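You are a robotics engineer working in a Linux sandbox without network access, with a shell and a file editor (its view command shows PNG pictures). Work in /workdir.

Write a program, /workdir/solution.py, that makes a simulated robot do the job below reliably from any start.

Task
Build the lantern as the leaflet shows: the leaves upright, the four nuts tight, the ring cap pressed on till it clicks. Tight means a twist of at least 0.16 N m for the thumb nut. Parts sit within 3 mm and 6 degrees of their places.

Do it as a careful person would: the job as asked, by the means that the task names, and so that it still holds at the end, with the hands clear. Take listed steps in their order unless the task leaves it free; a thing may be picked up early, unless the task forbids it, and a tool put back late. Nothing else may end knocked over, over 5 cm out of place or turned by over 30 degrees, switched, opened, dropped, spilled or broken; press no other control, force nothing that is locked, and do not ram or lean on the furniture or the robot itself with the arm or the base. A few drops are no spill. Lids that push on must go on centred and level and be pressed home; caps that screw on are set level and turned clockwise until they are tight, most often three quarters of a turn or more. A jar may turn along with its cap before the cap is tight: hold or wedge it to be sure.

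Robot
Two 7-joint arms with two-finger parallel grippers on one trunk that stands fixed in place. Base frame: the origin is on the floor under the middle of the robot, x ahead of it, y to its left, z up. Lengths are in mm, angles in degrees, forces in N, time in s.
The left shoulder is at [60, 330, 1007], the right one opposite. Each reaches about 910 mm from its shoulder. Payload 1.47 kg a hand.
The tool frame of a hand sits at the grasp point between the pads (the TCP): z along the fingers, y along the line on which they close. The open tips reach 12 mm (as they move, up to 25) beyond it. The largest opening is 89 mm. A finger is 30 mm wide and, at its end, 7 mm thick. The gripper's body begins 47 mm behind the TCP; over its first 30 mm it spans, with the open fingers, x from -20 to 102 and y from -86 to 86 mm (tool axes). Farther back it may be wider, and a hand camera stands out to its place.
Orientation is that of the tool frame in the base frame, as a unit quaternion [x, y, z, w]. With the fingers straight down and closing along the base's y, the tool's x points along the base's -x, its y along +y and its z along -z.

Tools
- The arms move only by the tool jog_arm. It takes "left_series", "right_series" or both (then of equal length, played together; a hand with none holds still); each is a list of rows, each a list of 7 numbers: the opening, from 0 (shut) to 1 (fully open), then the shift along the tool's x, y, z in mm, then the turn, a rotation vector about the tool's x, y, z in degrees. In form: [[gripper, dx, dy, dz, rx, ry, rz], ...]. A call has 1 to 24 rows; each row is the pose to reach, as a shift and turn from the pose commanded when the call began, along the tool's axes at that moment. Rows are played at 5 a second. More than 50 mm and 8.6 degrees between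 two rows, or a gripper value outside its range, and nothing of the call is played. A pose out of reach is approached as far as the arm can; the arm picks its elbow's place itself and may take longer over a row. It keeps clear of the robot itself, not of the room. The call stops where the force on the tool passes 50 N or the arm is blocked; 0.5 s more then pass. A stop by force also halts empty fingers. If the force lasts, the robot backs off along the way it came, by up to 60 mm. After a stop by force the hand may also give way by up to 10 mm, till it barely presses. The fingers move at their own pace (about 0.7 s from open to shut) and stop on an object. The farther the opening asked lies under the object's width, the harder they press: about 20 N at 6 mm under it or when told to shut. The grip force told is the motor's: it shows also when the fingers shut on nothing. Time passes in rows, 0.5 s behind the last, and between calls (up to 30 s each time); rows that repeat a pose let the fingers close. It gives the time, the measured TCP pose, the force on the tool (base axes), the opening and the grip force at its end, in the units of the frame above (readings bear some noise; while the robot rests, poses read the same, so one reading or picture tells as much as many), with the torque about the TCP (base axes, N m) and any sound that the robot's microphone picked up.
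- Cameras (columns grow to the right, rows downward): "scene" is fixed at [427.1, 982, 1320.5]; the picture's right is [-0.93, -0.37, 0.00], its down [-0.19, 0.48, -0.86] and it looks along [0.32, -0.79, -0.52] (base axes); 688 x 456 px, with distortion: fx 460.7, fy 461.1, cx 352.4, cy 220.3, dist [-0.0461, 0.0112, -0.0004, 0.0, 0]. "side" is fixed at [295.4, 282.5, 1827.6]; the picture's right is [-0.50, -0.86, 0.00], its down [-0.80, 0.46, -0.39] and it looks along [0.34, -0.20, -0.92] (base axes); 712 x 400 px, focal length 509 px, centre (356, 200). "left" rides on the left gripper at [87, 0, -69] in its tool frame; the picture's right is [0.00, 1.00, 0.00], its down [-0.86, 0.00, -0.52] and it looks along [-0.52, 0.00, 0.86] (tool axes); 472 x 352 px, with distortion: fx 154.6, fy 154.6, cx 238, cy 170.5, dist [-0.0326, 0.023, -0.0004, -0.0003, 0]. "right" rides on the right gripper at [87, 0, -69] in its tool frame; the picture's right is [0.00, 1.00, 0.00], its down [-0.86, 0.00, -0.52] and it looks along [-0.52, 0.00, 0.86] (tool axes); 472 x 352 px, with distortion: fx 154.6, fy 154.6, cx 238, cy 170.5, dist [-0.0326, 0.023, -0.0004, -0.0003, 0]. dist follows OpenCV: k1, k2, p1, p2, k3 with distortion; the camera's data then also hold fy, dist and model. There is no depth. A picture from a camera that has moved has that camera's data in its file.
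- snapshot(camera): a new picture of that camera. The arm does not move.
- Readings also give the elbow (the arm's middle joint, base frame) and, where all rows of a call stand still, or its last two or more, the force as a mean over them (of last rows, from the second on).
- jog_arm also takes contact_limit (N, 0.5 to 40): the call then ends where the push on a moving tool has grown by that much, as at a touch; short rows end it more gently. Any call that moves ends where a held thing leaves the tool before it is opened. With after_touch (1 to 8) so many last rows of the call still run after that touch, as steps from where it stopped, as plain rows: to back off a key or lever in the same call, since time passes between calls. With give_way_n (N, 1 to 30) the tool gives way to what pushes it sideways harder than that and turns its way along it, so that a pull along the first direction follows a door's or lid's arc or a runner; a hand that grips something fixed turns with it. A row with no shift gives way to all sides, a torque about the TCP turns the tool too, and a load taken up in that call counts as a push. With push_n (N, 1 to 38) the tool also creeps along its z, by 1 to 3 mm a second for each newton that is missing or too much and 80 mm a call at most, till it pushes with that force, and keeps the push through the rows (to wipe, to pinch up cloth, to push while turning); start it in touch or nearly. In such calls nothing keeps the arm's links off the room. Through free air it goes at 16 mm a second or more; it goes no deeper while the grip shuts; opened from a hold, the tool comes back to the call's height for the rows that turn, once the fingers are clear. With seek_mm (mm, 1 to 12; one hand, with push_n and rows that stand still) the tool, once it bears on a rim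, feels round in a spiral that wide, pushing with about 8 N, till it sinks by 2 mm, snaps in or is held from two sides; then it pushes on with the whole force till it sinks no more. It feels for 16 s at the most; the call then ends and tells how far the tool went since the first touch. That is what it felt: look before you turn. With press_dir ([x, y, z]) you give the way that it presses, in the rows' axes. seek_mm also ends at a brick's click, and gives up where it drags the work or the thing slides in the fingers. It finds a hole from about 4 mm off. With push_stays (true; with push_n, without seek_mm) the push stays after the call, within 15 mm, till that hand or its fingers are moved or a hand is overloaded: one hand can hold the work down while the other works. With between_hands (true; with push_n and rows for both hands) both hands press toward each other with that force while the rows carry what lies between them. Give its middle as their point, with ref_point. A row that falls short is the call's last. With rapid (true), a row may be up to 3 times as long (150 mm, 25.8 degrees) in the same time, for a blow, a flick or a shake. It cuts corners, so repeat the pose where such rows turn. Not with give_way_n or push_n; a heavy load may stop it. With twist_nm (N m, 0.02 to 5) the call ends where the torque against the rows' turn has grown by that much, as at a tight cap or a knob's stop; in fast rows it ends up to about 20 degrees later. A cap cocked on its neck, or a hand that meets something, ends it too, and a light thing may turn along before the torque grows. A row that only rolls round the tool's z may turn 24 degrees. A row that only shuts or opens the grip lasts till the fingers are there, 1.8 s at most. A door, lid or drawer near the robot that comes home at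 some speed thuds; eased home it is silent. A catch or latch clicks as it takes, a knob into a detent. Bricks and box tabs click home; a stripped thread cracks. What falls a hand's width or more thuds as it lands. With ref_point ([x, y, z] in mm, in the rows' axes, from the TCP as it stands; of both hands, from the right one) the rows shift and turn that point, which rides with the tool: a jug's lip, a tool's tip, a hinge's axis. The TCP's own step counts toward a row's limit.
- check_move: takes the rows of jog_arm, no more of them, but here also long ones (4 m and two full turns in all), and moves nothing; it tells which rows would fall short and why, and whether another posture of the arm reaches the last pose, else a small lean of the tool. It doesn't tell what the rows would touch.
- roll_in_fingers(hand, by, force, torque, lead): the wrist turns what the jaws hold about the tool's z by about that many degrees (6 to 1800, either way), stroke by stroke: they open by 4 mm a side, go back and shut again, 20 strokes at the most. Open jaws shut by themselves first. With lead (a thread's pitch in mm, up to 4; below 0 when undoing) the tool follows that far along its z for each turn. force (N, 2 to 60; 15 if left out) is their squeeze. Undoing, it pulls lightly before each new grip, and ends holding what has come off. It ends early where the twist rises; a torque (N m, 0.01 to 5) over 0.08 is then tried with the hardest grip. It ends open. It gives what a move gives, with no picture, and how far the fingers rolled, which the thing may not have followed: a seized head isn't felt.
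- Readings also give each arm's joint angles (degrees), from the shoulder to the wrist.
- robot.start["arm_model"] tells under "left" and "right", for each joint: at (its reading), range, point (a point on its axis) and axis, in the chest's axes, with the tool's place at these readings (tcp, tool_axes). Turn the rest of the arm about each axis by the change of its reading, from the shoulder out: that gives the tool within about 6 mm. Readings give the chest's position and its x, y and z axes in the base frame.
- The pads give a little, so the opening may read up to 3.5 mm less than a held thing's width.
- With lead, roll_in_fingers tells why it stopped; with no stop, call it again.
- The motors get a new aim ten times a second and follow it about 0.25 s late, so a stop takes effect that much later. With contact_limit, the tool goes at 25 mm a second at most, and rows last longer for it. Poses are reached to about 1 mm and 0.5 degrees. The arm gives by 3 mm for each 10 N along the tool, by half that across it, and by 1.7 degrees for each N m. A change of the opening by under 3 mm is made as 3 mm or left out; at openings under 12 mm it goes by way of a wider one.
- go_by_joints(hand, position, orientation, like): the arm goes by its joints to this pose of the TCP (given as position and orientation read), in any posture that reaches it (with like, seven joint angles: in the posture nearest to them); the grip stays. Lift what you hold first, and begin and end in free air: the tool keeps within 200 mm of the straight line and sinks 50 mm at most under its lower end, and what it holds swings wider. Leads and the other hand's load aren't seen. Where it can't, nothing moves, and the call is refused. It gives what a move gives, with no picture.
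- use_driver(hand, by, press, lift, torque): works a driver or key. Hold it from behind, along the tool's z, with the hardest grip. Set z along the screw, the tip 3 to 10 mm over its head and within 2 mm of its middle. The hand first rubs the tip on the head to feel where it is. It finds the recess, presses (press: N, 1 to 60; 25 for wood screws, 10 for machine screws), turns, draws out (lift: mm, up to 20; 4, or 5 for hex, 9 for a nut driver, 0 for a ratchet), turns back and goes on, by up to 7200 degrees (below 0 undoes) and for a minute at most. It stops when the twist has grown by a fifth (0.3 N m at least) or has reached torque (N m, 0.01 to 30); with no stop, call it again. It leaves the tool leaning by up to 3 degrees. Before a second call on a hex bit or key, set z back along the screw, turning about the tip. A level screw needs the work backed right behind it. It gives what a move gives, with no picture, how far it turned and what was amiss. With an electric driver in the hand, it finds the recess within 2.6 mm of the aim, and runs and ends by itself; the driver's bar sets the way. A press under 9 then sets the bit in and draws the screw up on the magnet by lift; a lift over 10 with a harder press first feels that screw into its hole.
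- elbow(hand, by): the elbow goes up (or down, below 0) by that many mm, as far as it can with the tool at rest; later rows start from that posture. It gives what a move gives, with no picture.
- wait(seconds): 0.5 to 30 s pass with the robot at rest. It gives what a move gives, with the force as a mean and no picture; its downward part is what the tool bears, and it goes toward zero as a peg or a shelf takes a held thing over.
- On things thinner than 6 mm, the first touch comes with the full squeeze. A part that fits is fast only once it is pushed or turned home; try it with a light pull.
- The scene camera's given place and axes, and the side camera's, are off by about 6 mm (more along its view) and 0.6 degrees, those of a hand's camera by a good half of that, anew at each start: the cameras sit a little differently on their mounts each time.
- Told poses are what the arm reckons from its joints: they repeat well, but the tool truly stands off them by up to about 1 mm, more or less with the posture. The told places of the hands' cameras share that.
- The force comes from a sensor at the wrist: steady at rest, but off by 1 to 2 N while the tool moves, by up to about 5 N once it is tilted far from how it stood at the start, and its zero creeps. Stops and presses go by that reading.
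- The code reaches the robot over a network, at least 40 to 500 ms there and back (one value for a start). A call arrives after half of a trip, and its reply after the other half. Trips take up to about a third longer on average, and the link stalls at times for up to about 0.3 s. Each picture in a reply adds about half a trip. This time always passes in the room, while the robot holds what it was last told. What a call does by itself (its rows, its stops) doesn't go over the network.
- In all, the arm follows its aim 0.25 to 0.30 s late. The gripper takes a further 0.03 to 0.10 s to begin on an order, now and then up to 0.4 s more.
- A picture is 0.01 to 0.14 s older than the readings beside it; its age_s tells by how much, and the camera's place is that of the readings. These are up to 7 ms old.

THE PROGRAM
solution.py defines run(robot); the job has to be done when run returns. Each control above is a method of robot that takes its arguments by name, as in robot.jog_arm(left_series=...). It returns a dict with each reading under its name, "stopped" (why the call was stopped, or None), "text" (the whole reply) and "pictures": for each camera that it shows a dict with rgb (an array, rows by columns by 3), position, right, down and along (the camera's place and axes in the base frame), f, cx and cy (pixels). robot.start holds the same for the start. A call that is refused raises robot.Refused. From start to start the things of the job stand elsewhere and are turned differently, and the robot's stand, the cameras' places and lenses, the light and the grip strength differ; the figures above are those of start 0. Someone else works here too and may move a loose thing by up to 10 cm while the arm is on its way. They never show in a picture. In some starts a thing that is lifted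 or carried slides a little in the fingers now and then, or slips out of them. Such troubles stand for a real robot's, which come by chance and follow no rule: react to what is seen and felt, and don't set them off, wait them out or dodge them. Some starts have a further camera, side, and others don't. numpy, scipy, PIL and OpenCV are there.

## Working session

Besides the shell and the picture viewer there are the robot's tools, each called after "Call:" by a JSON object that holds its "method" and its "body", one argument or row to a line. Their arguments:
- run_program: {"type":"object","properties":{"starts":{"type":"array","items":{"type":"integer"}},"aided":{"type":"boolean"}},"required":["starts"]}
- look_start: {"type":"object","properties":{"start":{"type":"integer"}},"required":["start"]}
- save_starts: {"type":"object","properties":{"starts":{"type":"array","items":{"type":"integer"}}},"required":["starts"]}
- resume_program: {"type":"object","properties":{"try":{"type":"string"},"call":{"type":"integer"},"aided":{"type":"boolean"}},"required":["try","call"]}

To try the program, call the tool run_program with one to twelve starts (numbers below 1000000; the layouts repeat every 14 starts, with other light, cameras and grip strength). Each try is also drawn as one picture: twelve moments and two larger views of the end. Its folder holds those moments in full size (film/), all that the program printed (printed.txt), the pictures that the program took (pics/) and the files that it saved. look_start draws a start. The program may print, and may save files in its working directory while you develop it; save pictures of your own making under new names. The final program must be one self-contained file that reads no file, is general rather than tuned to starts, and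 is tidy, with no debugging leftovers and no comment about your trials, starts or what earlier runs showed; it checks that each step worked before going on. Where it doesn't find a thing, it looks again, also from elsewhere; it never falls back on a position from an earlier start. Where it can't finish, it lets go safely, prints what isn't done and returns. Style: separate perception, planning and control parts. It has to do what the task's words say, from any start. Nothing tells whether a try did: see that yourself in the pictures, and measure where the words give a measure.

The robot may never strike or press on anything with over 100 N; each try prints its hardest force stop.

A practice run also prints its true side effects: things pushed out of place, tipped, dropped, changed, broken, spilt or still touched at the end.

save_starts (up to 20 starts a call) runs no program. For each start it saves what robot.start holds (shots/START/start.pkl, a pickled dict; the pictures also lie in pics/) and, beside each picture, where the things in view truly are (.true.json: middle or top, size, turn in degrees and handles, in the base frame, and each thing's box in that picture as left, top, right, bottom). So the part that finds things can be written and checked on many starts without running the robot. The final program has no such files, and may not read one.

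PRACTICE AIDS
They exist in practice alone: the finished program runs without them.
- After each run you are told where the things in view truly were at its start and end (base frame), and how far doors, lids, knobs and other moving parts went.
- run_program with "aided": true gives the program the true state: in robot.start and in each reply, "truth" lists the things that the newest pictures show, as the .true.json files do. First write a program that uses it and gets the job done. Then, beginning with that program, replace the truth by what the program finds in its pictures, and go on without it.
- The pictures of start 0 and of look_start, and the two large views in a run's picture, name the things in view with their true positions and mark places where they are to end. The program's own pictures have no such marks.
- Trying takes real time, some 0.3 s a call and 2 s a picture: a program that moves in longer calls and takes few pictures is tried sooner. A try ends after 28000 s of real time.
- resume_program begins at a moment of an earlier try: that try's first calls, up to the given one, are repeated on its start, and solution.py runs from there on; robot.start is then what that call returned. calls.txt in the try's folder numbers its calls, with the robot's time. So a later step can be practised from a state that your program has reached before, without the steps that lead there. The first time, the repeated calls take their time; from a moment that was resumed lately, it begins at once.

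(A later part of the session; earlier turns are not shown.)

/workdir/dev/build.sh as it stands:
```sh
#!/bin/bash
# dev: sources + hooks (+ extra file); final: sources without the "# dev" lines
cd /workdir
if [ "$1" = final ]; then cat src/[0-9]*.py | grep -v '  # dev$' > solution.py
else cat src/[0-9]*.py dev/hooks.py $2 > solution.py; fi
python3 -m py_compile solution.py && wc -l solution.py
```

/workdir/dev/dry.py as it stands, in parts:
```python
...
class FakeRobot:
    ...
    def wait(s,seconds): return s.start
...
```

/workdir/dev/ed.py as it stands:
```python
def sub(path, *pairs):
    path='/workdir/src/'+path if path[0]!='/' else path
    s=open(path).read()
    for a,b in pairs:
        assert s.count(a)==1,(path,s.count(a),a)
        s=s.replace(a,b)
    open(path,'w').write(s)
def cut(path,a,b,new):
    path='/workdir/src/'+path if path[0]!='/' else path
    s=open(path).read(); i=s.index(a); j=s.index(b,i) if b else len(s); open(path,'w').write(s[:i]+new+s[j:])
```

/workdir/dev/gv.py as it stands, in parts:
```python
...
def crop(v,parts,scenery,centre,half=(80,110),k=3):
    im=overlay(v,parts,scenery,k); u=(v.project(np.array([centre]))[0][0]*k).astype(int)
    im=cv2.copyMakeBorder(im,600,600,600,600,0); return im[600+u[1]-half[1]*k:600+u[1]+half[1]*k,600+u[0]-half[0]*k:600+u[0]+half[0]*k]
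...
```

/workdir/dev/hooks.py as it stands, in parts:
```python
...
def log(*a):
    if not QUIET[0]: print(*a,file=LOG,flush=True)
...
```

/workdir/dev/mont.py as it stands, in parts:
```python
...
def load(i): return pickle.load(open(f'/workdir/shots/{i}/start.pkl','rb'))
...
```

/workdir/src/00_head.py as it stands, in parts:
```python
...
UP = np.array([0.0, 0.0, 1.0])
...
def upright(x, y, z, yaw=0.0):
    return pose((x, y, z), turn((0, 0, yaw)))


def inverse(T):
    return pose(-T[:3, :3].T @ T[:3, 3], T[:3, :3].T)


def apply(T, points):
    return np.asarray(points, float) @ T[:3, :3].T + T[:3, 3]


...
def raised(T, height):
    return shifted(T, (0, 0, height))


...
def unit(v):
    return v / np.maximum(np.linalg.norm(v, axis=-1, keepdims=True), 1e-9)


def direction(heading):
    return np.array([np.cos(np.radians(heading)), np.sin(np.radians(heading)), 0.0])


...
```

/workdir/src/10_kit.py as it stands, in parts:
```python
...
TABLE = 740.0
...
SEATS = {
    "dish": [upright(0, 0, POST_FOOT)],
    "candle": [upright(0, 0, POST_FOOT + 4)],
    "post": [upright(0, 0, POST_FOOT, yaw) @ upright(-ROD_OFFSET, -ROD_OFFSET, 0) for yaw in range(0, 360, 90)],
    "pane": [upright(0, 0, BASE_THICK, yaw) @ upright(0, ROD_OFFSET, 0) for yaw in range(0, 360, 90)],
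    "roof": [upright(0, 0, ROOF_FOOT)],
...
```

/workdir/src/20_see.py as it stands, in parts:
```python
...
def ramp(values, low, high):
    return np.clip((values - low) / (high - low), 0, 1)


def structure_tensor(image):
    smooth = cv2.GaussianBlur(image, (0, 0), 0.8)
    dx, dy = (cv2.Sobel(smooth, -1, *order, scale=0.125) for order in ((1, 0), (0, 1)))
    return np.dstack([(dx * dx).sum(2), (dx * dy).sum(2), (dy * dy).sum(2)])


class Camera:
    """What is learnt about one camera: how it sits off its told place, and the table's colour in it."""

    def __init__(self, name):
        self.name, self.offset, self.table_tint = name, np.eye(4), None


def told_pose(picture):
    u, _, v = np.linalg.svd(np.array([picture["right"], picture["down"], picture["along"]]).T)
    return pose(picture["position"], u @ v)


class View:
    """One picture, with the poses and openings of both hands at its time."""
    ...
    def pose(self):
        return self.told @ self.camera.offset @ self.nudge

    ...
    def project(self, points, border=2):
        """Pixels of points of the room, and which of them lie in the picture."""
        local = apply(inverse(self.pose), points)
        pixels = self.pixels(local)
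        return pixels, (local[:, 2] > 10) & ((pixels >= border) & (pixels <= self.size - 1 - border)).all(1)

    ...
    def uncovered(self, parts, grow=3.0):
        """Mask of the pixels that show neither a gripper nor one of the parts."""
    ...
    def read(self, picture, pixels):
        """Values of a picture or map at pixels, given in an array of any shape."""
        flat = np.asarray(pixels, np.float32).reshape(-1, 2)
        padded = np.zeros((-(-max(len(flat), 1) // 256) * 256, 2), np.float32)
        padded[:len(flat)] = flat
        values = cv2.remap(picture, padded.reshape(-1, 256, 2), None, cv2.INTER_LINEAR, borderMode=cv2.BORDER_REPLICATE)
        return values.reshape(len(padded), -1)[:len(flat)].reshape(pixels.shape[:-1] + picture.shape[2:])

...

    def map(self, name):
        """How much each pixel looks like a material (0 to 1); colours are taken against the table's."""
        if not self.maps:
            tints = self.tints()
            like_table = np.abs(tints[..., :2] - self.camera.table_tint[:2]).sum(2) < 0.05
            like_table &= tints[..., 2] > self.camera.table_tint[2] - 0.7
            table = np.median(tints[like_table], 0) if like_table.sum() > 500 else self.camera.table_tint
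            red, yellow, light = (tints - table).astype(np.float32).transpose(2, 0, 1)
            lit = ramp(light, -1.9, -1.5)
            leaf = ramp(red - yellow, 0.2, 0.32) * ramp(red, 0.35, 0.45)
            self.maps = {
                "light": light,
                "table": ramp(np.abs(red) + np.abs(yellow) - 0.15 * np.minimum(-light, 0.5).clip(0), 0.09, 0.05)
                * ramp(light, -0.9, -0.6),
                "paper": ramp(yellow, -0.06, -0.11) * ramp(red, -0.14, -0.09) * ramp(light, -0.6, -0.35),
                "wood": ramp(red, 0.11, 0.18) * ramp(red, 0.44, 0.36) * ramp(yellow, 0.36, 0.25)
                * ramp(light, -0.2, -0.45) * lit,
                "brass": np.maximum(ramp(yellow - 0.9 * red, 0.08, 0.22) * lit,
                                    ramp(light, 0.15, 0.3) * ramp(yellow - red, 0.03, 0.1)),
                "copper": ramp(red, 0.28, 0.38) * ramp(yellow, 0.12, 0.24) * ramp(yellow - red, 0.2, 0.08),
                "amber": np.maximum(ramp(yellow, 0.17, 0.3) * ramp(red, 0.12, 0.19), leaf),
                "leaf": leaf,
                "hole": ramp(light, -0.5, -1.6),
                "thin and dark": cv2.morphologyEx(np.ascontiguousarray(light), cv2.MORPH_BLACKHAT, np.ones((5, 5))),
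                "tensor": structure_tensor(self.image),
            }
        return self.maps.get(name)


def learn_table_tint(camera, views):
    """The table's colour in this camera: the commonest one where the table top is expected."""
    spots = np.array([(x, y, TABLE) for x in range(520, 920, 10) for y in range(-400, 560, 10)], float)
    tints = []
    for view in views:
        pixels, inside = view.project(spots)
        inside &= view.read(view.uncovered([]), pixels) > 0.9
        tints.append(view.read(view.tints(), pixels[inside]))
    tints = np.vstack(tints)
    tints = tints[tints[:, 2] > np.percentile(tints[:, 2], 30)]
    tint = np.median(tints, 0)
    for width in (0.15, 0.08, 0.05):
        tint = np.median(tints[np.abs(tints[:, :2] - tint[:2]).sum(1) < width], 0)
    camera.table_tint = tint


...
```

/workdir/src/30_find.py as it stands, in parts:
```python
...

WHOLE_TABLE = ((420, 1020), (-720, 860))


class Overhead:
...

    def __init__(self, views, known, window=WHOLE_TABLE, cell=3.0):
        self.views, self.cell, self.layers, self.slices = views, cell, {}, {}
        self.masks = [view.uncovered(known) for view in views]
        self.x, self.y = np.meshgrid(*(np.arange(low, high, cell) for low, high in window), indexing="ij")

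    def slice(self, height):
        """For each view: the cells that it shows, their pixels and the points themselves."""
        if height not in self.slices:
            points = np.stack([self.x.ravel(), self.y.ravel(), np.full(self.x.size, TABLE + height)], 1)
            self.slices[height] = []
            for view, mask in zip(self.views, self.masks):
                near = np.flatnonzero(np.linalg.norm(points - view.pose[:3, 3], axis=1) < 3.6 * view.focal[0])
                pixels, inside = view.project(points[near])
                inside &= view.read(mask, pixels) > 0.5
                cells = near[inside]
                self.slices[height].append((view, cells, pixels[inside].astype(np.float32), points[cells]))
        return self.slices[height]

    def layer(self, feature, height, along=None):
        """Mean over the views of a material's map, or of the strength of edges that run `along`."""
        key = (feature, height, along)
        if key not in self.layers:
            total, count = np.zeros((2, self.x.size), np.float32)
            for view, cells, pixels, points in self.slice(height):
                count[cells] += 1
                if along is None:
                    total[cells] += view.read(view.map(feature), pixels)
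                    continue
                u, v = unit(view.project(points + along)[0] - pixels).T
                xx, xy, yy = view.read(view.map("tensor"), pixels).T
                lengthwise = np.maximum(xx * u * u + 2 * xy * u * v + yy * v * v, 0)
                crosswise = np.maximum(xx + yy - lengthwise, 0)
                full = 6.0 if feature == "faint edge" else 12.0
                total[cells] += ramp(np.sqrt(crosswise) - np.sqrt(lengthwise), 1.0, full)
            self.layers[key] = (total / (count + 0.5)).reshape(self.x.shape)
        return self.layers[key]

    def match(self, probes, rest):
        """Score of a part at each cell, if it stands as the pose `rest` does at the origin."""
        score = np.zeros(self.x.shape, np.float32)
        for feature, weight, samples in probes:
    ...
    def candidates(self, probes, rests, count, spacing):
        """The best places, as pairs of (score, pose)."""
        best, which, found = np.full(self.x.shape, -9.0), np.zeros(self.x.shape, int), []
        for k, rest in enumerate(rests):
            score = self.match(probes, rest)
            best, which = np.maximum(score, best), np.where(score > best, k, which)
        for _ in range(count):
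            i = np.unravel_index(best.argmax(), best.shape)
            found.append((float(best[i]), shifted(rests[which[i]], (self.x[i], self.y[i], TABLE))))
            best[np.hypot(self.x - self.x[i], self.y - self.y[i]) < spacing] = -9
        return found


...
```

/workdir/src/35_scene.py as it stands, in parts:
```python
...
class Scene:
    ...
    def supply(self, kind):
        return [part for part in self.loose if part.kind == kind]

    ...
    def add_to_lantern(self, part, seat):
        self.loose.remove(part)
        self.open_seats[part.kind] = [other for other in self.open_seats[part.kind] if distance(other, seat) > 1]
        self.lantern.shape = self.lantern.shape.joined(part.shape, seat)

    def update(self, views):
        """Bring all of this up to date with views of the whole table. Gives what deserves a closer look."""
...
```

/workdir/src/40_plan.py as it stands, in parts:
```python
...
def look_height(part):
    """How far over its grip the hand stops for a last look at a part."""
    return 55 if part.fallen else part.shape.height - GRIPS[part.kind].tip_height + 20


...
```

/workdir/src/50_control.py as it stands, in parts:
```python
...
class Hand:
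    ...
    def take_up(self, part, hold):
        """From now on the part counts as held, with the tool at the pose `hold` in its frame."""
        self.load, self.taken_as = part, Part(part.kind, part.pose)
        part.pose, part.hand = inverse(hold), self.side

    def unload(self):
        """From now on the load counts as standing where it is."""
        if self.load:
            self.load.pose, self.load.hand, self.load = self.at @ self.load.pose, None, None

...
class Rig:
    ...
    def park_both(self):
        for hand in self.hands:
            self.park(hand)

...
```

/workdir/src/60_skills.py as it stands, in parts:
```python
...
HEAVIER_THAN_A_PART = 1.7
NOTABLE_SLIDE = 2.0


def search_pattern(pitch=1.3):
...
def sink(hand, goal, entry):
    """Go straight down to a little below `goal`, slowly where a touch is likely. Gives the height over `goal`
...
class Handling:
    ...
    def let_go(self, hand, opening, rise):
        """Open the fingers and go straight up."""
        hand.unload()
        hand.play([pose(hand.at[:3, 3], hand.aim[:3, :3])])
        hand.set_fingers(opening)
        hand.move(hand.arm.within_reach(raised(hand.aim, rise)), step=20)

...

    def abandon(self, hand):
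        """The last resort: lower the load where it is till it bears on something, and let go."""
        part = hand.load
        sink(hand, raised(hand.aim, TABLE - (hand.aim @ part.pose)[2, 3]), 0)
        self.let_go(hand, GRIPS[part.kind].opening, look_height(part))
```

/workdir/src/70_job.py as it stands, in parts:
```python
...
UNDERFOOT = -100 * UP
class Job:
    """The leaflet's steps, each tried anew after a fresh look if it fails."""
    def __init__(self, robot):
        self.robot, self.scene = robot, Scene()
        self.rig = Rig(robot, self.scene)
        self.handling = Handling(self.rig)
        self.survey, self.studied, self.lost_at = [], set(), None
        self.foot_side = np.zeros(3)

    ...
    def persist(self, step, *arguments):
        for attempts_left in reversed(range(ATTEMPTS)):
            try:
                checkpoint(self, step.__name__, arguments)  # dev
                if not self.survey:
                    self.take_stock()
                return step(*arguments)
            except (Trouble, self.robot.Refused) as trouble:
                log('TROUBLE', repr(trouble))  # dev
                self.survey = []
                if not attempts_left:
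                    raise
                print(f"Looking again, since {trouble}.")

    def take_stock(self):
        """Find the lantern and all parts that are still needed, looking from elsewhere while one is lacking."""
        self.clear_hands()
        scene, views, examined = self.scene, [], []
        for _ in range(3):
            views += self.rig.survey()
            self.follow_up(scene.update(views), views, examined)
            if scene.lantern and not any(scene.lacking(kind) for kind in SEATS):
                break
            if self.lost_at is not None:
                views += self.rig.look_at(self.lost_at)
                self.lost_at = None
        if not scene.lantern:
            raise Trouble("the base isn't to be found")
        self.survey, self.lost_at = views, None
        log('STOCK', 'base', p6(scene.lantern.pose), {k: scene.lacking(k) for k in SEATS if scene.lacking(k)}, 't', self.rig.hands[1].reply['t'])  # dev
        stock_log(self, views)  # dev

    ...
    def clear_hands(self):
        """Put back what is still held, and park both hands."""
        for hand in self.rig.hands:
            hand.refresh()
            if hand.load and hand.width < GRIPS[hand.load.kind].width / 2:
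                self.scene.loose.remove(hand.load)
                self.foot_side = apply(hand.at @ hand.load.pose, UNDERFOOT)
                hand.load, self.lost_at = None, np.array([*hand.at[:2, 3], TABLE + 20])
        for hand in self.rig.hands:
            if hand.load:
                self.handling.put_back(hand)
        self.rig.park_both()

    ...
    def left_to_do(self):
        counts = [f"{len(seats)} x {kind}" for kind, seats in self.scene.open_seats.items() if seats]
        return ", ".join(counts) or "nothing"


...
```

```bash
cd /workdir; python3 - <<'E'
L=[l.split() for l in open('runs/037_start138/calls.txt')]
w=[i for i in range(1,len(L)) if L[i][3]=='wait' and L[i-1][3]=='wait']
print([(L[i][0],L[i][1]) for i in w])
last_roll=max(i for i,l in enumerate(L) if l[3].startswith('roll'))
print(' '.join('%s:%s:%s'%(l[0],l[1],l[3][:4]) for l in L[last_roll:last_roll+30]))
E
grep -n "cap" src/10_kit.py; sed -n '/^def cap_/,/^$/p' src/10_kit.py; grep -n "^LOST" -B6 runs/028_start101/log.txt | tail -12 | cut -c1-220;  grep -n "^LOST" -B4 runs/029_start114/log.txt | tail -6 | cut -c1-220
```

```text
[('4', '9.1'), ('61', '150.5'), ('98', '235.6'), ('207', '508.0'), ('452', '1167.5'), ('519', '1385.2'), ('943', '2938.9'), ('1049', '3396.3'), ('1145', '3597.8'), ('1233', '3785.4'), ('1318', '3970.2'), ('1403', '4145.4'), ('1489', '4331.0')]
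1034:3358.7:roll 1035:3359.7:jog_ 1036:3360.9:jog_ 1037:3362.3:jog_ 1038:3363.4:jog_ 1039:3368.6:jog_ 1040:3369.9:go_b 1041:3374.7:jog_ 1042:3380.4:jog_ 1043:3385.6:jog_ 1044:3385.9:snap 1045:3390.2:jog_ 1046:3392.0:jog_ 1047:3393.7:jog_ 1048:3395.0:wait 1049:3396.3:wait 1050:3402.1:jog_ 1051:3403.3:jog_ 1052:3404.3:go_b 1053:3406.2:jog_ 1054:3406.4:snap 1055:3409.8:jog_ 1056:3410.0:snap 1057:3412.7:jog_ 1058:3413.0:snap 1059:3416.1:jog_ 1060:3416.4:snap 1061:3420.0:jog_ 1062:3420.2:snap 1063:3423.4:jog_
197:    "cap": Shape([Cone(0, 24.9, 8.7, 24.9, "copper"), Cone(8.7, 24.9, 24, 6),
204:SMALL = ("dish", "candle", "nut", "cap")
217:    "cap": [upright(0, 0, ROOF_FOOT + CHIMNEY_TOP)],
221:RESTS_AT = {"nut": 5.5, "cap": 1.0}
173-  confirm post [ 686.87 -381.76  746.      0.1     0.12   86.1 ] moved [-0.24  0.38 -0.  ] sup 0.81
174-  shut r t 664.0 [ 687.4 -380.8  860.4] d [0.1 0.  0.2] F [0.8 0.5 0.3] M [-0.08  0.15 -0.02] w 23.9
175-  weight post 0.20
176:LOST r t 669.3 [ 613.7 -224.9 1054.4] d [-0.87 -0.61  0.45] F [0.2 0.8 0. ] M [-0.12  0.05 -0.02] w 0.0 heard: thud stopped in row 15 (right hand): the held thing left the tool; the commanded pose is now the measured
--
580-== c19 fit_one ('cap',) t 2836.6
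581-PICK cap [556.73 339.98] left cost 2 head 2 -> -24 tilt 0 to [571.71  47.06 942.  ]
582-  v060 pre_cap
583-  confirm cap [557.63 340.36 740.     0.     0.    74.82] moved [ 0.9   0.38 -0.  ] sup 0.61
584-  shut l t 2856.0 [556.7 340.7 764.6] d [ 0.   0.  -0.5] F [-0.3 -0.6 -0.3] M [ 0.08 -0.05  0.  ] w 47.6
585-  weight cap 0.80
586:LOST l t 2861.0 [563.3 235.9 996.5] d [ 1.25 -0.06 -0.39] F [-0.9 -0.5 -0.4] M [ 0.1  -0.14  0.  ] w 0.0 heard: thud stopped in row 14 (left hand): the held thing left the tool; the commanded pose is now the measured
--
517-  v061 pre_cap
518-  confirm cap [568.38 373.36 740.     0.     0.   170.59] moved [-0.08  0.63 -0.  ] sup 0.69
519-  shut l t 3110.1 [568.4 373.3 765. ] d [ 0.02 -0.06  0.11] F [-0.4  0.8  0. ] M [-0.14 -0.03  0.01] w 48.1
520-  weight cap 0.50
521:LOST l t 3114.6 [570.9 324.7 997.3] d [-0.04  0.02  0.41] F [-0.5  0.9  0.1] M [-0.16 -0.04  0.02] w 1.1 heard: thud stopped in row 12 (left hand): the held thing left the tool; the commanded pose is now the measured
```

```bash
cd /workdir; cp solution.py dev/old/solution_v11.py; rm -rf dev/old/src_v11; cp -r src dev/old/src_v11
cat > solution.py <<'E'
def run(robot):
    print(robot.start["text"])
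    for _ in range(2):
        r = robot.wait(seconds=0.5)
        print({k: r[k] for k in ("t", "left_position", "left_grip_width", "left_contact_force", "left_gripper_force")})
    for c in ("left", "scene"):
        robot.snapshot(camera=c)
E
```

```text
(no output)
```

Call:
{"method": "resume_program", "body": {
  "try": "037_start138",
  "call": 1047
}}

```text
start 138: the program ran to its end; ended at 3396 s after 4 calls; force stops 0; side effects: ln cap is still touched; picture: runs/038_start138/film.png
truly, at the start (base frame, mm): lantern base middle [692.0, 63.0, 822.0], turned -98.0 degrees; candle dish middle [851.0, 144.0, 750.0], turned -71.0 degrees; lantern candle middle [577.0, 233.0, 778.0], turned 31.0 degrees; corner post middle [647.0, -315.0, 808.0], turned 65.0 degrees; leaf pane middle [689.0, 352.0, 805.0], turned -1.0 degrees; corner post middle [619.0, -375.0, 808.0], turned 65.0 degrees; leaf pane middle [689.0, 304.0, 805.0], turned -1.0 degrees; corner post middle [714.0, -346.0, 808.0], turned 65.0 degrees; leaf pane middle [688.0, 256.0, 805.0], turned -1.0 degrees; corner post middle [686.0, -406.0, 808.0], turned 65.0 degrees; leaf pane middle [687.0, 208.0, 805.0], turned -1.0 degrees; lantern roof middle [630.0, -170.0, 774.0], turned -90.0 degrees; ring cap middle [768.0, 439.0, 767.0], turned -12.0 degrees; thumb nut middle [516.0, -110.0, 748.0], turned -59.0 degrees; thumb nut middle [829.0, -34.0, 748.0], turned -49.0 degrees; thumb nut middle [542.0, -3.0, 748.0], turned 116.0 degrees
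truly, at the end (base frame, mm): lantern base middle [574.0, 66.0, 822.0], turned -120.0 degrees; candle dish middle [574.0, 66.0, 767.0], turned -82.0 degrees; lantern candle middle [574.0, 66.0, 799.0], turned 158.0 degrees; corner post middle [494.0, 45.0, 819.0], turned -31.0 degrees; leaf pane middle [603.0, 117.0, 821.0], turned -30.0 degrees; corner post middle [553.0, 146.0, 819.0], turned -119.0 degrees; leaf pane middle [545.0, 15.0, 821.0], turned -30.0 degrees; corner post middle [595.0, -13.0, 819.0], turned 60.0 degrees; leaf pane middle [625.0, 38.0, 821.0], turned 60.0 degrees; corner post middle [653.0, 87.0, 819.0], turned 150.0 degrees; leaf pane middle [523.0, 95.0, 821.0], turned 60.0 degrees; lantern roof middle [573.0, 67.0, 916.0], turned -30.0 degrees; ring cap middle [767.0, 438.0, 768.0], turned 24.0 degrees; thumb nut middle [553.0, 146.0, 899.0], turned -54.0 degrees; thumb nut middle [595.0, -13.0, 899.0], turned -67.0 degrees; thumb nut middle [495.0, 45.0, 899.0], turned 104.0 degrees
t: 3393.7
left_position: [764.7, 437.3, 792.4]
left_orientation: [0.972, 0.209, 0.102, -0.024]
left_contact_force: [1.7, 0.9, -2.0]
left_moment: [-0.1, 0.18, 0.01]
left_grip_width: 25.2
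left_gripper_force: 2.8
left_joint angles: [-7.6, 51.7, -0.3, 72.5, -4.7, 44.5, 19.5]
left_elbow: [319.9, 365.1, 1146.9]
right_position: [419.9, -430.0, 1049.7]
right_orientation: [1.0, -0.001, 0.002, -0.001]
right_contact_force: [0.6, 0.4, -0.1]
right_moment: [-0.07, 0.11, 0.02]
right_grip_width: 42.0
right_gripper_force: 0.1
right_joint angles: [-14.8, -20.7, -0.7, 123.9, -0.1, 76.6, -15.3]
right_elbow: [7.1, -317.0, 1299.9]
left joints allow a turn about the tool's z of: [210.0, -180.0]
chest position: [0.1, 0.1, 1006.9]
chest axes: [[1.0, 0.0, 0.0], [0.0, 1.0, 0.0], [0.0, 0.0, 1.0]]
stopped in row 5 (left hand): the held thing left the tool; the commanded pose is now the measured one
{'t': 3394.8, 'left_position': [764.8, 437.2, 793.2], 'left_grip_width': 4.0, 'left_contact_force': [2.4, 1.2, -0.2], 'left_gripper_force': 25.2}
{'t': 3395.9, 'left_position': [764.6, 437.2, 793.1], 'left_grip_width': 4.0, 'left_contact_force': [2.6, 1.2, 0.2], 'left_gripper_force': 25.4}
```

```bash
cd /workdir; cp dev/old/solution_v11.py solution.py; ls runs/038_start138/pics | grep png | tail -4; python3 - <<'E'
from PIL import Image
import glob
fs=sorted(glob.glob('runs/038_start138/pics/*.png'))[-2:]
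ims=[Image.open(f).convert('RGB') for f in fs]
W=Image.new('RGB',(1500,704))
x=0
for f,im in zip(fs,ims):
    if 'left' in f: im=im.resize((944,704))
    else: im=im.crop((200,180,480,456)).resize((556,548))
    W.paste(im,(x,0)); x+=im.width
W.save('dev/v138.png')
E
sed -n 185,203p src/10_kit.py; grep -h "^LOST" runs/*/log.txt | sed 's/.*\] w /w /' | cut -c1-70 | sort | uniq -c | sort -k3 -n
```

```text
1122_left.png
1123_scene.png
                  + [Cone(24, 2.6, ROD_TOP, 2.6, "steel", a * ROD_OFFSET, b * ROD_OFFSET, (False, False))
                     for a, b in CORNERS], symmetry=90),
    "roof": Shape([Box((0, 0, 4.8), (76.8, 76.8, 4.8), "wood"), Cone(10, 43, 32, 18, "copper", rims=(True, False)),
                   Cone(32, 18, CHIMNEY_TOP, 18, "metal", rims=(False, True)),
                   Cone(CHIMNEY_TOP, 8, STUD_TOP, 8, "metal", rims=(False, True))],
                  [(a * ROD_OFFSET, b * ROD_OFFSET, ROOF_THICK, 3.4) for a, b in CORNERS], symmetry=90),
    "post": Shape([Box((0, 0, 62.4), (11.7, 11.7, 62.4), "wood")], [(0, 0, z, 3.6) for z in (0, POST_HEIGHT)], 4, 360),
    "pane": Shape([Box((0, 0, 59.5), (49.3, 1.5, 59.4), "film")], count=4, symmetry=180),
    "dish": Shape([Cone(0, 26.8, 20, 26.8, "brass")]),
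    "candle": Shape([Cone(0, 20.6, 70, 20.6, "wax"), Cone(70, 1, 77, 1)]),
    "nut": Shape([Cone(0, 7.5, 4.5, 7.5, "brass", rims=(True, False)), Cone(4.5, 11.4, NUT_HEIGHT, 11.4, "brass")],
                 [(0, 0, z, 2.85) for z in (0, NUT_HEIGHT)], 4),
    "cap": Shape([Cone(0, 24.9, 8.7, 24.9, "copper"), Cone(8.7, 24.9, 24, 6),
                  Hoop((0, 0, 39.5), (15.5, 1.5, 15.5), "brass")], [(0, 0, 0, 8)], symmetry=180),
    "post rack": Shape([Box((0, 0, 9), (33, 33, 9))]),
    "pane rack": Shape([Box((0, 0, 9), (64, 34, 9))]),
}

RACKED = ("post", "pane")
      1 w 0.0 heard: thud stopped in row 11 (right hand): the held thing left 
      1 w 0.0 heard: thud stopped in row 14 (left hand): the held thing left t
      1 w 0.0 heard: thud stopped in row 14 (right hand): the held thing left 
      1 w 0.0 heard: thud stopped in row 15 (right hand): the held thing left 
      1 w 0.0 heard: thud stopped in row 17 (left hand): the held thing left t
      1 w 0.0 heard: thud stopped in row 17 (right hand): the held thing left 
      1 w 0.0 heard: thud stopped in row 21 (right hand): the held thing left 
      1 w 0.0 heard: thud stopped in row 4 (right hand): the held thing left t
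      1 w 0.0 heard: thud stopped in row 5 (right hand): the held thing left t
      1 w 0.0 heard: thud stopped in row 6 (left hand): the held thing left th
      1 w 0.0 heard: thud stopped in row 7 (right hand): the held thing left t
      1 w 0.0 heard: thud stopped in row 8 (left hand): the held thing left th
      1 w 0.0 heard: thud stopped in row 9 (left hand): the held thing left th
      1 w 0.0 stopped in row 10 (left hand): the held thing left the tool; the
      1 w 0.0 stopped in row 3 (right hand): the held thing left the tool; the
      1 w 0.0 stopped in row 6 (left hand): the held thing left the tool; the 
      1 w 0.0 stopped in row 6 (right hand): the held thing left the tool; the
      1 w 0.0 stopped in row 7 (left hand): the held thing left the tool; the 
      2 w 0.0 heard: thud stopped in row 10 (right hand): the held thing left 
      2 w 0.0 heard: thud stopped in row 18 (right hand): the held thing left 
      4 w 0.0 stopped in row 4 (left hand): the held thing left the tool; the 
      5 w 0.0 stopped in row 5 (right hand): the held thing left the tool; the
     14 w 0.0 stopped in row 5 (left hand): the held thing left the tool; the 
      1 w 1.1 heard: thud stopped in row 12 (left hand): the held thing left t
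```

View /workdir/dev/v138.png

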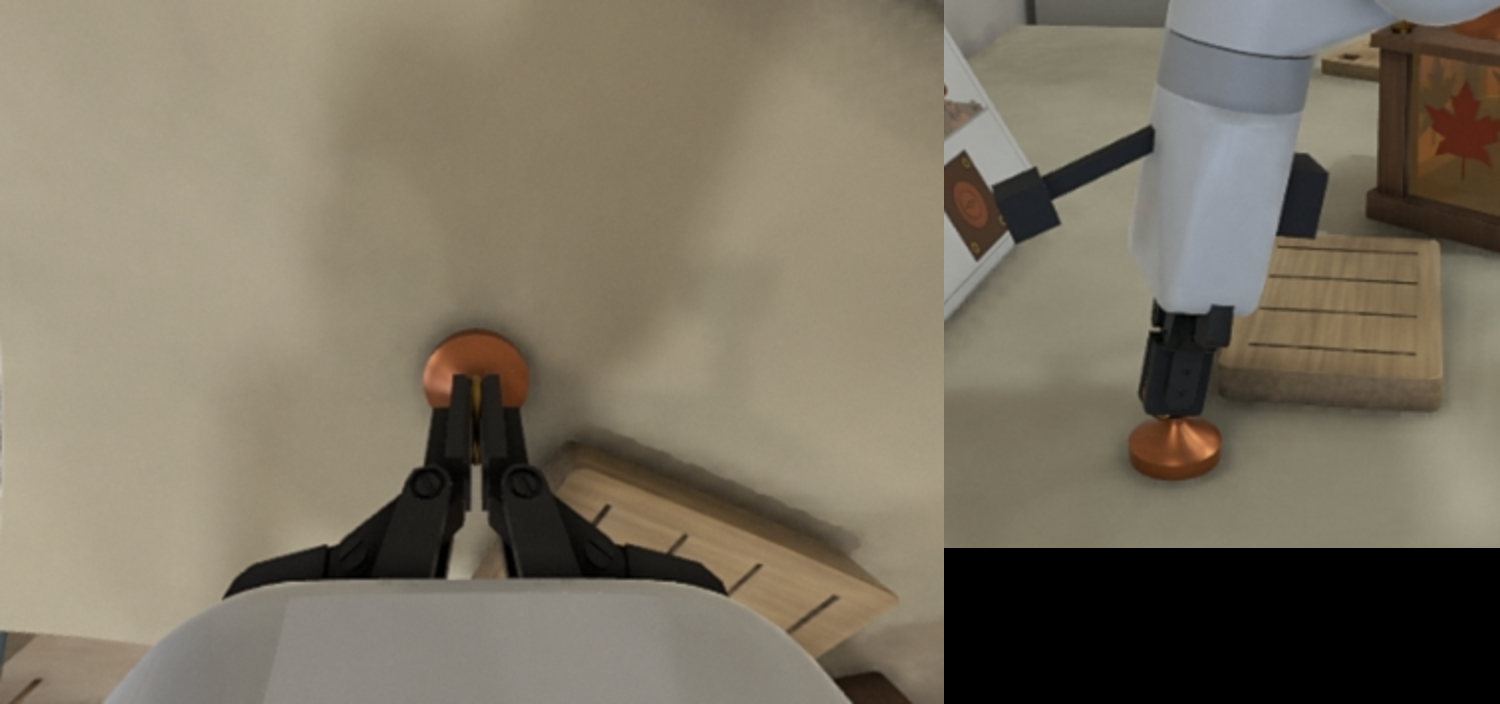

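```bash
cd /workdir; cat > /tmp/e.py <<'E'
exec(open('/workdir/dev/ed.py').read())
cut('60_skills.py','    def abandon(self, hand):',None,'''    def abandon(self, hand):
        """Give the load up where the hand is. Whatever is still between the fingers, if only by its tip,
        is first lowered till it bears on something."""
        part = hand.load
        hand.unload()
        self.scene.loose.remove(part)
        if hand.width > SHUT:
            sink(hand, raised(hand.aim, TABLE - part.pose[2, 3]), 0)
        self.let_go(hand, hand.width + 12, look_height(part))
''')
sub('60_skills.py',('''NOTABLE_SLIDE = 2.0
''','''NOTABLE_SLIDE = 2.0
SHUT = 1.5
'''))
sub('70_job.py',('''                self.scene.loose.remove(hand.load)
                self.foot_side = apply(hand.at @ hand.load.pose, UNDERFOOT)
                hand.load, self.lost_at = None, np.array([*hand.at[:2, 3], TABLE + 20])
''','''                self.foot_side = apply(hand.at @ hand.load.pose, UNDERFOOT)
                self.lost_at = np.array([*hand.at[:2, 3], TABLE + 20])
                self.handling.abandon(hand)
'''),('''        self.clear_hands()
        scene, views, examined = self.scene, [], []
''','''        self.survey = []
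        self.clear_hands()
        scene, views, examined = self.scene, [], []
'''))
cut('30_find.py','    def __init__(self, views, known, window=WHOLE_TABLE, cell=3.0):','        for _ in range(count):','''    def __init__(self, views, known, window=WHOLE_TABLE, cell=3.0):
        self.views, self.cell, self.height, self.shown = views, cell, None, []
        self.masks = [view.uncovered(known) > 0 for view in views]
        self.x, self.y = np.meshgrid(*(np.arange(low, high, cell) for low, high in window), indexing="ij")

    def points(self, height, cells=slice(None)):
        x, y = self.x.ravel()[cells], self.y.ravel()[cells]
        return np.stack([x, y, np.full(len(x), TABLE + height)], 1)

    def sightlines(self, height):
        """For each view: the cells that it shows at a height, and their pixels."""
        if height != self.height:
            points, self.height, self.shown = self.points(height), height, []
            for view, mask in zip(self.views, self.masks):
                near = np.flatnonzero(np.linalg.norm(points - view.pose[:3, 3], axis=1) < 3.6 * view.focal[0])
                pixels, inside = view.project(points[near])
                inside &= view.read(mask.astype(np.float32), pixels) > 0.5
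                self.shown.append((view, near[inside], pixels[inside].astype(np.float32)))
        return self.shown

    def layer(self, feature, height, along=None):
        """Mean over the views of a material's map, or of the strength of edges that run `along`."""
        total, count = np.zeros((2, self.x.size), np.float32)
        for view, cells, pixels in self.sightlines(height):
            count[cells] += 1
            if along is None:
                total[cells] += view.read(view.map(feature), pixels)
                continue
            u, v = unit(view.project(self.points(height, cells) + along)[0] - pixels).T
            xx, xy, yy = view.read(view.map("tensor"), pixels).T
            lengthwise = np.maximum(xx * u * u + 2 * xy * u * v + yy * v * v, 0)
            crosswise = np.maximum(xx + yy - lengthwise, 0)
            full = 6.0 if feature == "faint edge" else 12.0
            total[cells] += ramp(np.sqrt(crosswise) - np.sqrt(lengthwise), 1.0, full)
        return (total / (count + 0.5)).reshape(self.x.shape)

    def match(self, probes, rests):
        """For each of the poses `rests` at the origin: the score of a part that stands like that, at each cell."""
        uses, scores = {}, np.zeros((len(rests), *self.x.shape), np.float32)
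        for (score, rest), (feature, weight, samples) in itertools.product(zip(scores, rests), probes):
            for point, tangent in zip(apply(rest, samples[:, :3]), samples[:, 3:6] @ rest[:3, :3].T):
                along = None
                if feature.endswith("edge"):
                    heading = round(np.degrees(np.arctan2(tangent[1], tangent[0])) / 15) * 15 % 180
                    along = tuple(UP if abs(tangent[2]) > 0.7 else direction(heading))
                key = (feature, round(point[2] / 2) * 2, along)
                uses.setdefault(key, []).append((score, weight / len(samples), point[:2] / self.cell))
        for key in sorted(uses, key=lambda key: key[1]):
            layer = self.layer(*key)
            for score, share, (rows, columns) in uses[key]:
                score += share * cv2.warpAffine(layer, np.float32([[1, 0, -columns], [0, 1, -rows]]), layer.shape[::-1])
        return scores

    def candidates(self, probes, rests, count, spacing):
        """The best places, as pairs of (score, pose)."""
        best, which, found = np.full(self.x.shape, -9.0), np.zeros(self.x.shape, int), []
        for first in range(0, len(rests), RESTS_AT_ONCE):
            for k, score in enumerate(self.match(probes, rests[first:first + RESTS_AT_ONCE]), first):
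                best, which = np.maximum(score, best), np.where(score > best, k, which)
''')
sub('30_find.py',('''WHOLE_TABLE = ((420, 1020), (-720, 860))
''','''WHOLE_TABLE = ((420, 1020), (-720, 860))
RESTS_AT_ONCE = 180
'''))
cut('20_see.py','    def map(self, name):','''

def learn_table_tint''','''    def against_table(self):
        """The tints less those of the table."""
        tints = self.tints()
        like_table = np.abs(tints[..., :2] - self.camera.table_tint[:2]).sum(2) < 0.05
        like_table &= tints[..., 2] > self.camera.table_tint[2] - 0.7
        table = np.median(tints[like_table], 0) if like_table.sum() > 500 else self.camera.table_tint
        return np.ascontiguousarray((tints - table).transpose(2, 0, 1), np.float32)

    def map(self, name):
        """The picture's structure tensor, or its map for one of the LOOKS; None for any other name."""
        if name not in self.maps:
            if name == "tensor":
                self.maps[name] = structure_tensor(self.image)
            elif name in LOOKS:
                self.maps[name] = LOOKS[name](*self.against_table()).copy()
        return self.maps.get(name)
''')
sub('20_see.py',('''class Camera:
''','''# How much a pixel looks like each material, from its redness, yellowness and lightness against the table's.
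LOOKS = {
    "light": lambda red, yellow, light: light,
    "table": lambda red, yellow, light: (
        ramp(np.abs(red) + np.abs(yellow) - 0.15 * np.clip(-light, 0, 0.5), 0.09, 0.05) * ramp(light, -0.9, -0.6)),
    "paper": lambda red, yellow, light: ramp(yellow, -0.06, -0.11) * ramp(red, -0.14, -0.09) * ramp(light, -0.6, -0.35),
    "wood": lambda red, yellow, light: (
        ramp(red, 0.11, 0.18) * ramp(red, 0.44, 0.36) * ramp(yellow, 0.36, 0.25)
        * ramp(light, -0.2, -0.45) * ramp(light, -1.9, -1.5)),
    "brass": lambda red, yellow, light: np.maximum(
        ramp(yellow - 0.9 * red, 0.08, 0.22) * ramp(light, -1.9, -1.5),
        ramp(light, 0.15, 0.3) * ramp(yellow - red, 0.03, 0.1)),
    "copper": lambda red, yellow, light: (
        ramp(red, 0.28, 0.38) * ramp(yellow, 0.12, 0.24) * ramp(yellow - red, 0.2, 0.08)),
    "leaf": lambda red, yellow, light: ramp(red - yellow, 0.2, 0.32) * ramp(red, 0.35, 0.45),
    "amber": lambda red, yellow, light: np.maximum(
        ramp(yellow, 0.17, 0.3) * ramp(red, 0.12, 0.19), LOOKS["leaf"](red, yellow, light)),
    "hole": lambda red, yellow, light: ramp(light, -0.5, -1.6),
    "thin and dark": lambda red, yellow, light: cv2.morphologyEx(light, cv2.MORPH_BLACKHAT, np.ones((5, 5))),
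}


class Camera:
'''))
E
python3 /tmp/e.py && dev/build.sh final && awk 'length>120' solution.py | wc -l; grep -n "\.maps\|\.layers\|\.slice\|\.match(" solution.py; export OMP_NUM_THREADS=1; python3 dev/mem.py solution.py nut cap candle post pane 2>&1 | tee /tmp/mem_new.txt
```

```text
2766 solution.py
0
426:        self.maps = {}
503:        if name not in self.maps:
505:                self.maps[name] = structure_tensor(self.image)
507:                self.maps[name] = LOOKS[name](*self.against_table()).copy()
508:        return self.maps.get(name)
715:            for k, score in enumerate(self.match(probes, rests[first:first + RESTS_AT_ONCE]), first):
imports                now  104 MB  peak  105 MB  0.0 s
first survey           now  215 MB  peak  217 MB  19.8 s
base(830,13) roof(697,-210) post(586,-398) post(659,-382) post(599,-463) post(672,-447) pane(744,230) pane(777,370) pane(755,278) pane(766,324) dish(594,24) cap(672,468) nut(685,32) nut(634,179) nut(585,104) nut(572,-155) candle(633,333)
second survey          now  321 MB  peak  402 MB  47.1 s
base(599,99) roof(697,-210) post(586,-397) post(659,-382) post(600,-462) post(673,-446) pane(744,232) pane(776,371) pane(754,278) dish(587,434) cap(672,467) nut(599,-74) nut(570,241) nut(571,286) nut(572,-155) candle(633,333) pane(765,325)
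search nut             now  321 MB  peak  402 MB  10.3 s
    [('nut', [599.63, -74.09, 740.0])]
search cap             now  321 MB  peak  402 MB  6.1 s
    [('cap', [672.39, 467.83, 740.0])]
search candle          now  322 MB  peak  402 MB  11.7 s
    [('candle', [633.24, 333.51, 740.0])]
search post            now  314 MB  peak  402 MB  41.4 s
    [('post', [586.58, -397.73, 746.0])]
search pane            now  343 MB  peak  424 MB  39.8 s
    [('pane', [744.19, 232.0, 746.0])]
```

```bash
cd /workdir; export OMP_NUM_THREADS=1; sed -i 's/^b=load(/del a\nb=load(/' dev/mem.py; (time python3 dev/mem.py dev/old/solution_v11.py post) 2>&1 | grep -v "^base\|^$"; (time python3 dev/mem.py solution.py post) 2>&1 | grep -v "^base\|^$"; python3 -m cProfile -s tottime dev/mem.py solution.py 2>&1 | sed -n 6,30p | cut -c1-150
```

```text
imports                now  104 MB  peak  105 MB  0.0 s
first survey           now  276 MB  peak  288 MB  11.6 s
second survey          now  370 MB  peak  439 MB  31.5 s
search post            now  370 MB  peak  468 MB  24.8 s
    [('post', [586.58, -397.73, 746.0])]
real	1m8.546s
user	1m10.539s
sys	0m1.603s
imports                now  104 MB  peak  105 MB  0.0 s
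first survey           now  216 MB  peak  216 MB  11.7 s
second survey          now  224 MB  peak  305 MB  34.8 s
search post            now  234 MB  peak  305 MB  30.6 s
    [('post', [586.58, -397.73, 746.0])]
real	1m17.768s
user	1m19.601s
sys	0m1.408s
         13558648 function calls (13536235 primitive calls) in 57.900 seconds

   Ordered by: internal time

   ncalls  tottime  percall  cumtime  percall filename:lineno(function)
   107352    8.940    0.000    8.940    0.000 {warpAffine}
   618760    6.088    0.000    6.088    0.000 {method 'reduce' of 'numpy.ufunc' objects}
    55962    5.992    0.000    7.306    0.000 <string>:432(pixels)
    66540    2.853    0.000    4.262    0.000 <string>:190(hides)
     2386    2.604    0.001   24.254    0.010 <string>:678(layer)
    41928    2.544    0.000    2.544    0.000 {remap}
       36    2.532    0.070   35.991    1.000 <string>:694(match)
   237057    2.108    0.000    2.173    0.000 <string>:47(apply)
     2386    1.707    0.001    8.917    0.004 <string>:667(sightlines)
    87699    1.535    0.000    2.370    0.000 <string>:145(hides)
    30286    1.201    0.000   10.721    0.000 <string>:444(project)
   105048    0.998    0.000    1.106    0.000 shape_base.py:380(stack)
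      149    0.790    0.005    1.999    0.013 <string>:493(against_table)
   200132    0.788    0.000    0.930    0.000 _methods.py:98(_clip)
    59554    0.747    0.000    3.253    0.000 _linalg.py:2623(norm)
   122135    0.568    0.000    1.252    0.000 <string>:43(inverse)
    25670    0.454    0.000    1.580    0.000 numeric.py:1556(cross)
   175729    0.451    0.000    0.604    0.000 _twodim_base_impl.py:176(eye)
    21573    0.450    0.000    1.016    0.000 <string>:663(points)
     2359    0.442    0.000    1.912    0.001 <string>:548(search)
```

```bash
cd /workdir; ls runs/037_start138/pics | grep png | sort -n | head -16 | tr '\n' ' '; cat > dev/e_ring.py <<'E'


import json, glob
from PIL import Image
def run(robot):
    try: go(robot)
    except Exception: log(traceback.format_exc()); raise
def go(real):
    class R:
        start=pickle.load(open('/workdir/shots/12/start.pkl','rb'))
        def __getattr__(s,n): return getattr(real,n)
    robot=R(); job=Job(robot); sc=job.scene; hands={h.side:h for h in job.rig.hands}
    fs=sorted(glob.glob('/workdir/runs/037_start138/pics/*.png'),key=lambda f:int(f.split('/')[-1].split('_')[0]))
    views=[]
    for f in [f for f in fs if '/000_' not in f][:10]:
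        pic=json.load(open(f[:-3]+'json')); pic['rgb']=np.array(Image.open(f).convert('RGB')); side=f[:-4].split('_')[-1]; h=hands[side]
        views.append(View(h.camera,pic,{side:told_pose(pic)@inverse(h.mount)},{side:88.8}))
    sc.update(views)
    sc.lantern.pose=upright(574,66,740,-120)
    for kind in SEATS:
        if kind!='cap':
            for part,seat in zip(sc.supply(kind),list(sc.open_seats[kind])): sc.add_to_lantern(part,seat)
    for h in job.rig.hands: h.read(real.start); h.aim=h.at; h.opening=h.width
    h=hands['left']; h.opening=0; cap=sc.supply('cap')[0]
    h.take_up(cap,inverse(cap.pose)@raised(h.at,-25))
    globals()['checkpoint']=lambda *a:None
    job.persist(job.fit_one,'cap'); job.rig.park_both(); print('built',job.left_to_do())
E
dev/build.sh dev dev/e_ring.py
```

```text
000_left.png 000_right.png 000_scene.png 000_side.png 007_right.png 010_right.png 012_right.png 015_right.png 017_right.png 022_left.png 025_left.png 027_left.png 030_left.png 032_left.png 043_left.png 066_left.png 2893 solution.py
```

Call:
{"method": "resume_program", "body": {
  "try": "037_start138",
  "call": 1047
}}

```text
start 138: the program ran to its end; ended at 3624 s after 80 calls; force stops 0; side effects: none; picture: runs/039_start138/film.png
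truly, at the start (base frame, mm): lantern base middle [692.0, 63.0, 822.0], turned -98.0 degrees; candle dish middle [851.0, 144.0, 750.0], turned -71.0 degrees; lantern candle middle [577.0, 233.0, 778.0], turned 31.0 degrees; corner post middle [647.0, -315.0, 808.0], turned 65.0 degrees; leaf pane middle [689.0, 352.0, 805.0], turned -1.0 degrees; corner post middle [619.0, -375.0, 808.0], turned 65.0 degrees; leaf pane middle [689.0, 304.0, 805.0], turned -1.0 degrees; corner post middle [714.0, -346.0, 808.0], turned 65.0 degrees; leaf pane middle [688.0, 256.0, 805.0], turned -1.0 degrees; corner post middle [686.0, -406.0, 808.0], turned 65.0 degrees; leaf pane middle [687.0, 208.0, 805.0], turned -1.0 degrees; lantern roof middle [630.0, -170.0, 774.0], turned -90.0 degrees; ring cap middle [768.0, 439.0, 767.0], turned -12.0 degrees; thumb nut middle [516.0, -110.0, 748.0], turned -59.0 degrees; thumb nut middle [829.0, -34.0, 748.0], turned -49.0 degrees; thumb nut middle [542.0, -3.0, 748.0], turned 116.0 degrees
truly, at the end (base frame, mm): lantern base middle [574.0, 66.0, 822.0], turned -120.0 degrees; corner post middle [495.0, 45.0, 819.0], turned -31.0 degrees; leaf pane middle [603.0, 117.0, 821.0], turned -30.0 degrees; corner post middle [553.0, 146.0, 819.0], turned -119.0 degrees; leaf pane middle [545.0, 15.0, 821.0], turned -30.0 degrees; corner post middle [595.0, -13.0, 819.0], turned 60.0 degrees; corner post middle [653.0, 87.0, 819.0], turned 150.0 degrees; leaf pane middle [523.0, 95.0, 821.0], turned 60.0 degrees; lantern roof middle [573.0, 67.0, 916.0], turned -30.0 degrees; ring cap middle [573.0, 67.0, 969.0], turned -30.0 degrees; thumb nut middle [553.0, 146.0, 899.0], turned -54.0 degrees; thumb nut middle [595.0, -13.0, 899.0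], turned -67.0 degrees; thumb nut middle [495.0, 45.0, 899.0], turned 104.0 degrees; thumb nut middle [653.0, 87.0, 899.0], turned -22.0 degrees; post rack middle [666.0, -360.0, 749.0], turned -115.0 degrees; pane rack middle [688.0, 281.0, 751.0], turned -91.0 degrees
built nothing
```

```bash
cd /workdir; grep -v "confirm\|sighting" runs/039_start138/log.txt | cut -c1-200 | head -40; dev/build.sh final
```

```text
  stopped l t 3409.6 [764.2 437.1 793.1] d [-0.5 -0.2  0.7] F [ 1.7  1.4 -0.8] M [-0.18  0.23  0.  ] w 4.0 stopped in row 3 (left hand): the force on the tool changed by as much as was asked; the comm
EXAMINE cap [766.47 438.09 756.35] lean 0
STOCK base [ 573.92   66.49  740.      0.     -0.   -120.13] {} t 3533.1
PICK cap [766.61 437.79] left cost 9 head 25 -> -30 tilt 6 to [573.92  66.49 942.  ]
  v002 pre_cap
  shut l t 3575.6 [765.1 437.4 766.3] d [0.  0.  0.3] F [ 2.2  1.2 -1.3] M [-0.17  0.28  0.02] w 48.0
  weight cap 0.10
  no way in cap inside 213
  watcher 270 200 facing -30
  v003 gauge_cap
  gauge 0 part [-0.08  0.16  0.03 -0.03 -0.    1.63] base [ 0.2   0.15 -0.    0.    0.    0.28] sup [0.59 0.68] [0.6]
  stopped l t 3600.5 [572.4  67.  969.2] d [ 0.19 -0.43  0.06] F [ 2.1  1.  -0.9] M [-0.15  0.28 -0.01] w 48.0 stopped in row 14 (left hand): the force on the tool changed by as much as was asked; the
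  lower h -0.3 push [-0.7  0.5  3.3] offset [0. 0. 0.]
  press 0.7 l t 3603.0 [572.6  66.8 969. ] d [ 0.39 -0.63  3.8 ] F [-0.2  2.2  4.6] M [-0.12  0.32 -0.01] w 48.0
  press 0.6 l t 3604.2 [572.6  66.8 968.9] d [ 0.39 -0.63  5.7 ] F [-1.6  3.   7.3] M [-0.13  0.34 -0.01] w 48.0
  press 0.5 l t 3605.5 [572.6  66.7 968.8] d [ 0.39 -0.73  7.6 ] F [-2.6  3.7 10.1] M [-0.1   0.39 -0.01] w 48.0
  press 0.4 l t 3606.8 [572.7  66.6 968.7] d [ 0.49 -0.83  9.5 ] F [-3.2  4.  11.4] M [-0.08  0.41  0.  ] w 48.0
  press -0.5 l t 3608.0 [572.1  66.9 967.8] d [-0.11 -0.53 10.6 ] F [-5.5  5.2 13.8] M [-0.06  0.36  0.03] w 47.6 heard: snap
MOUNTED cap t 3611.9
2766 solution.py
```

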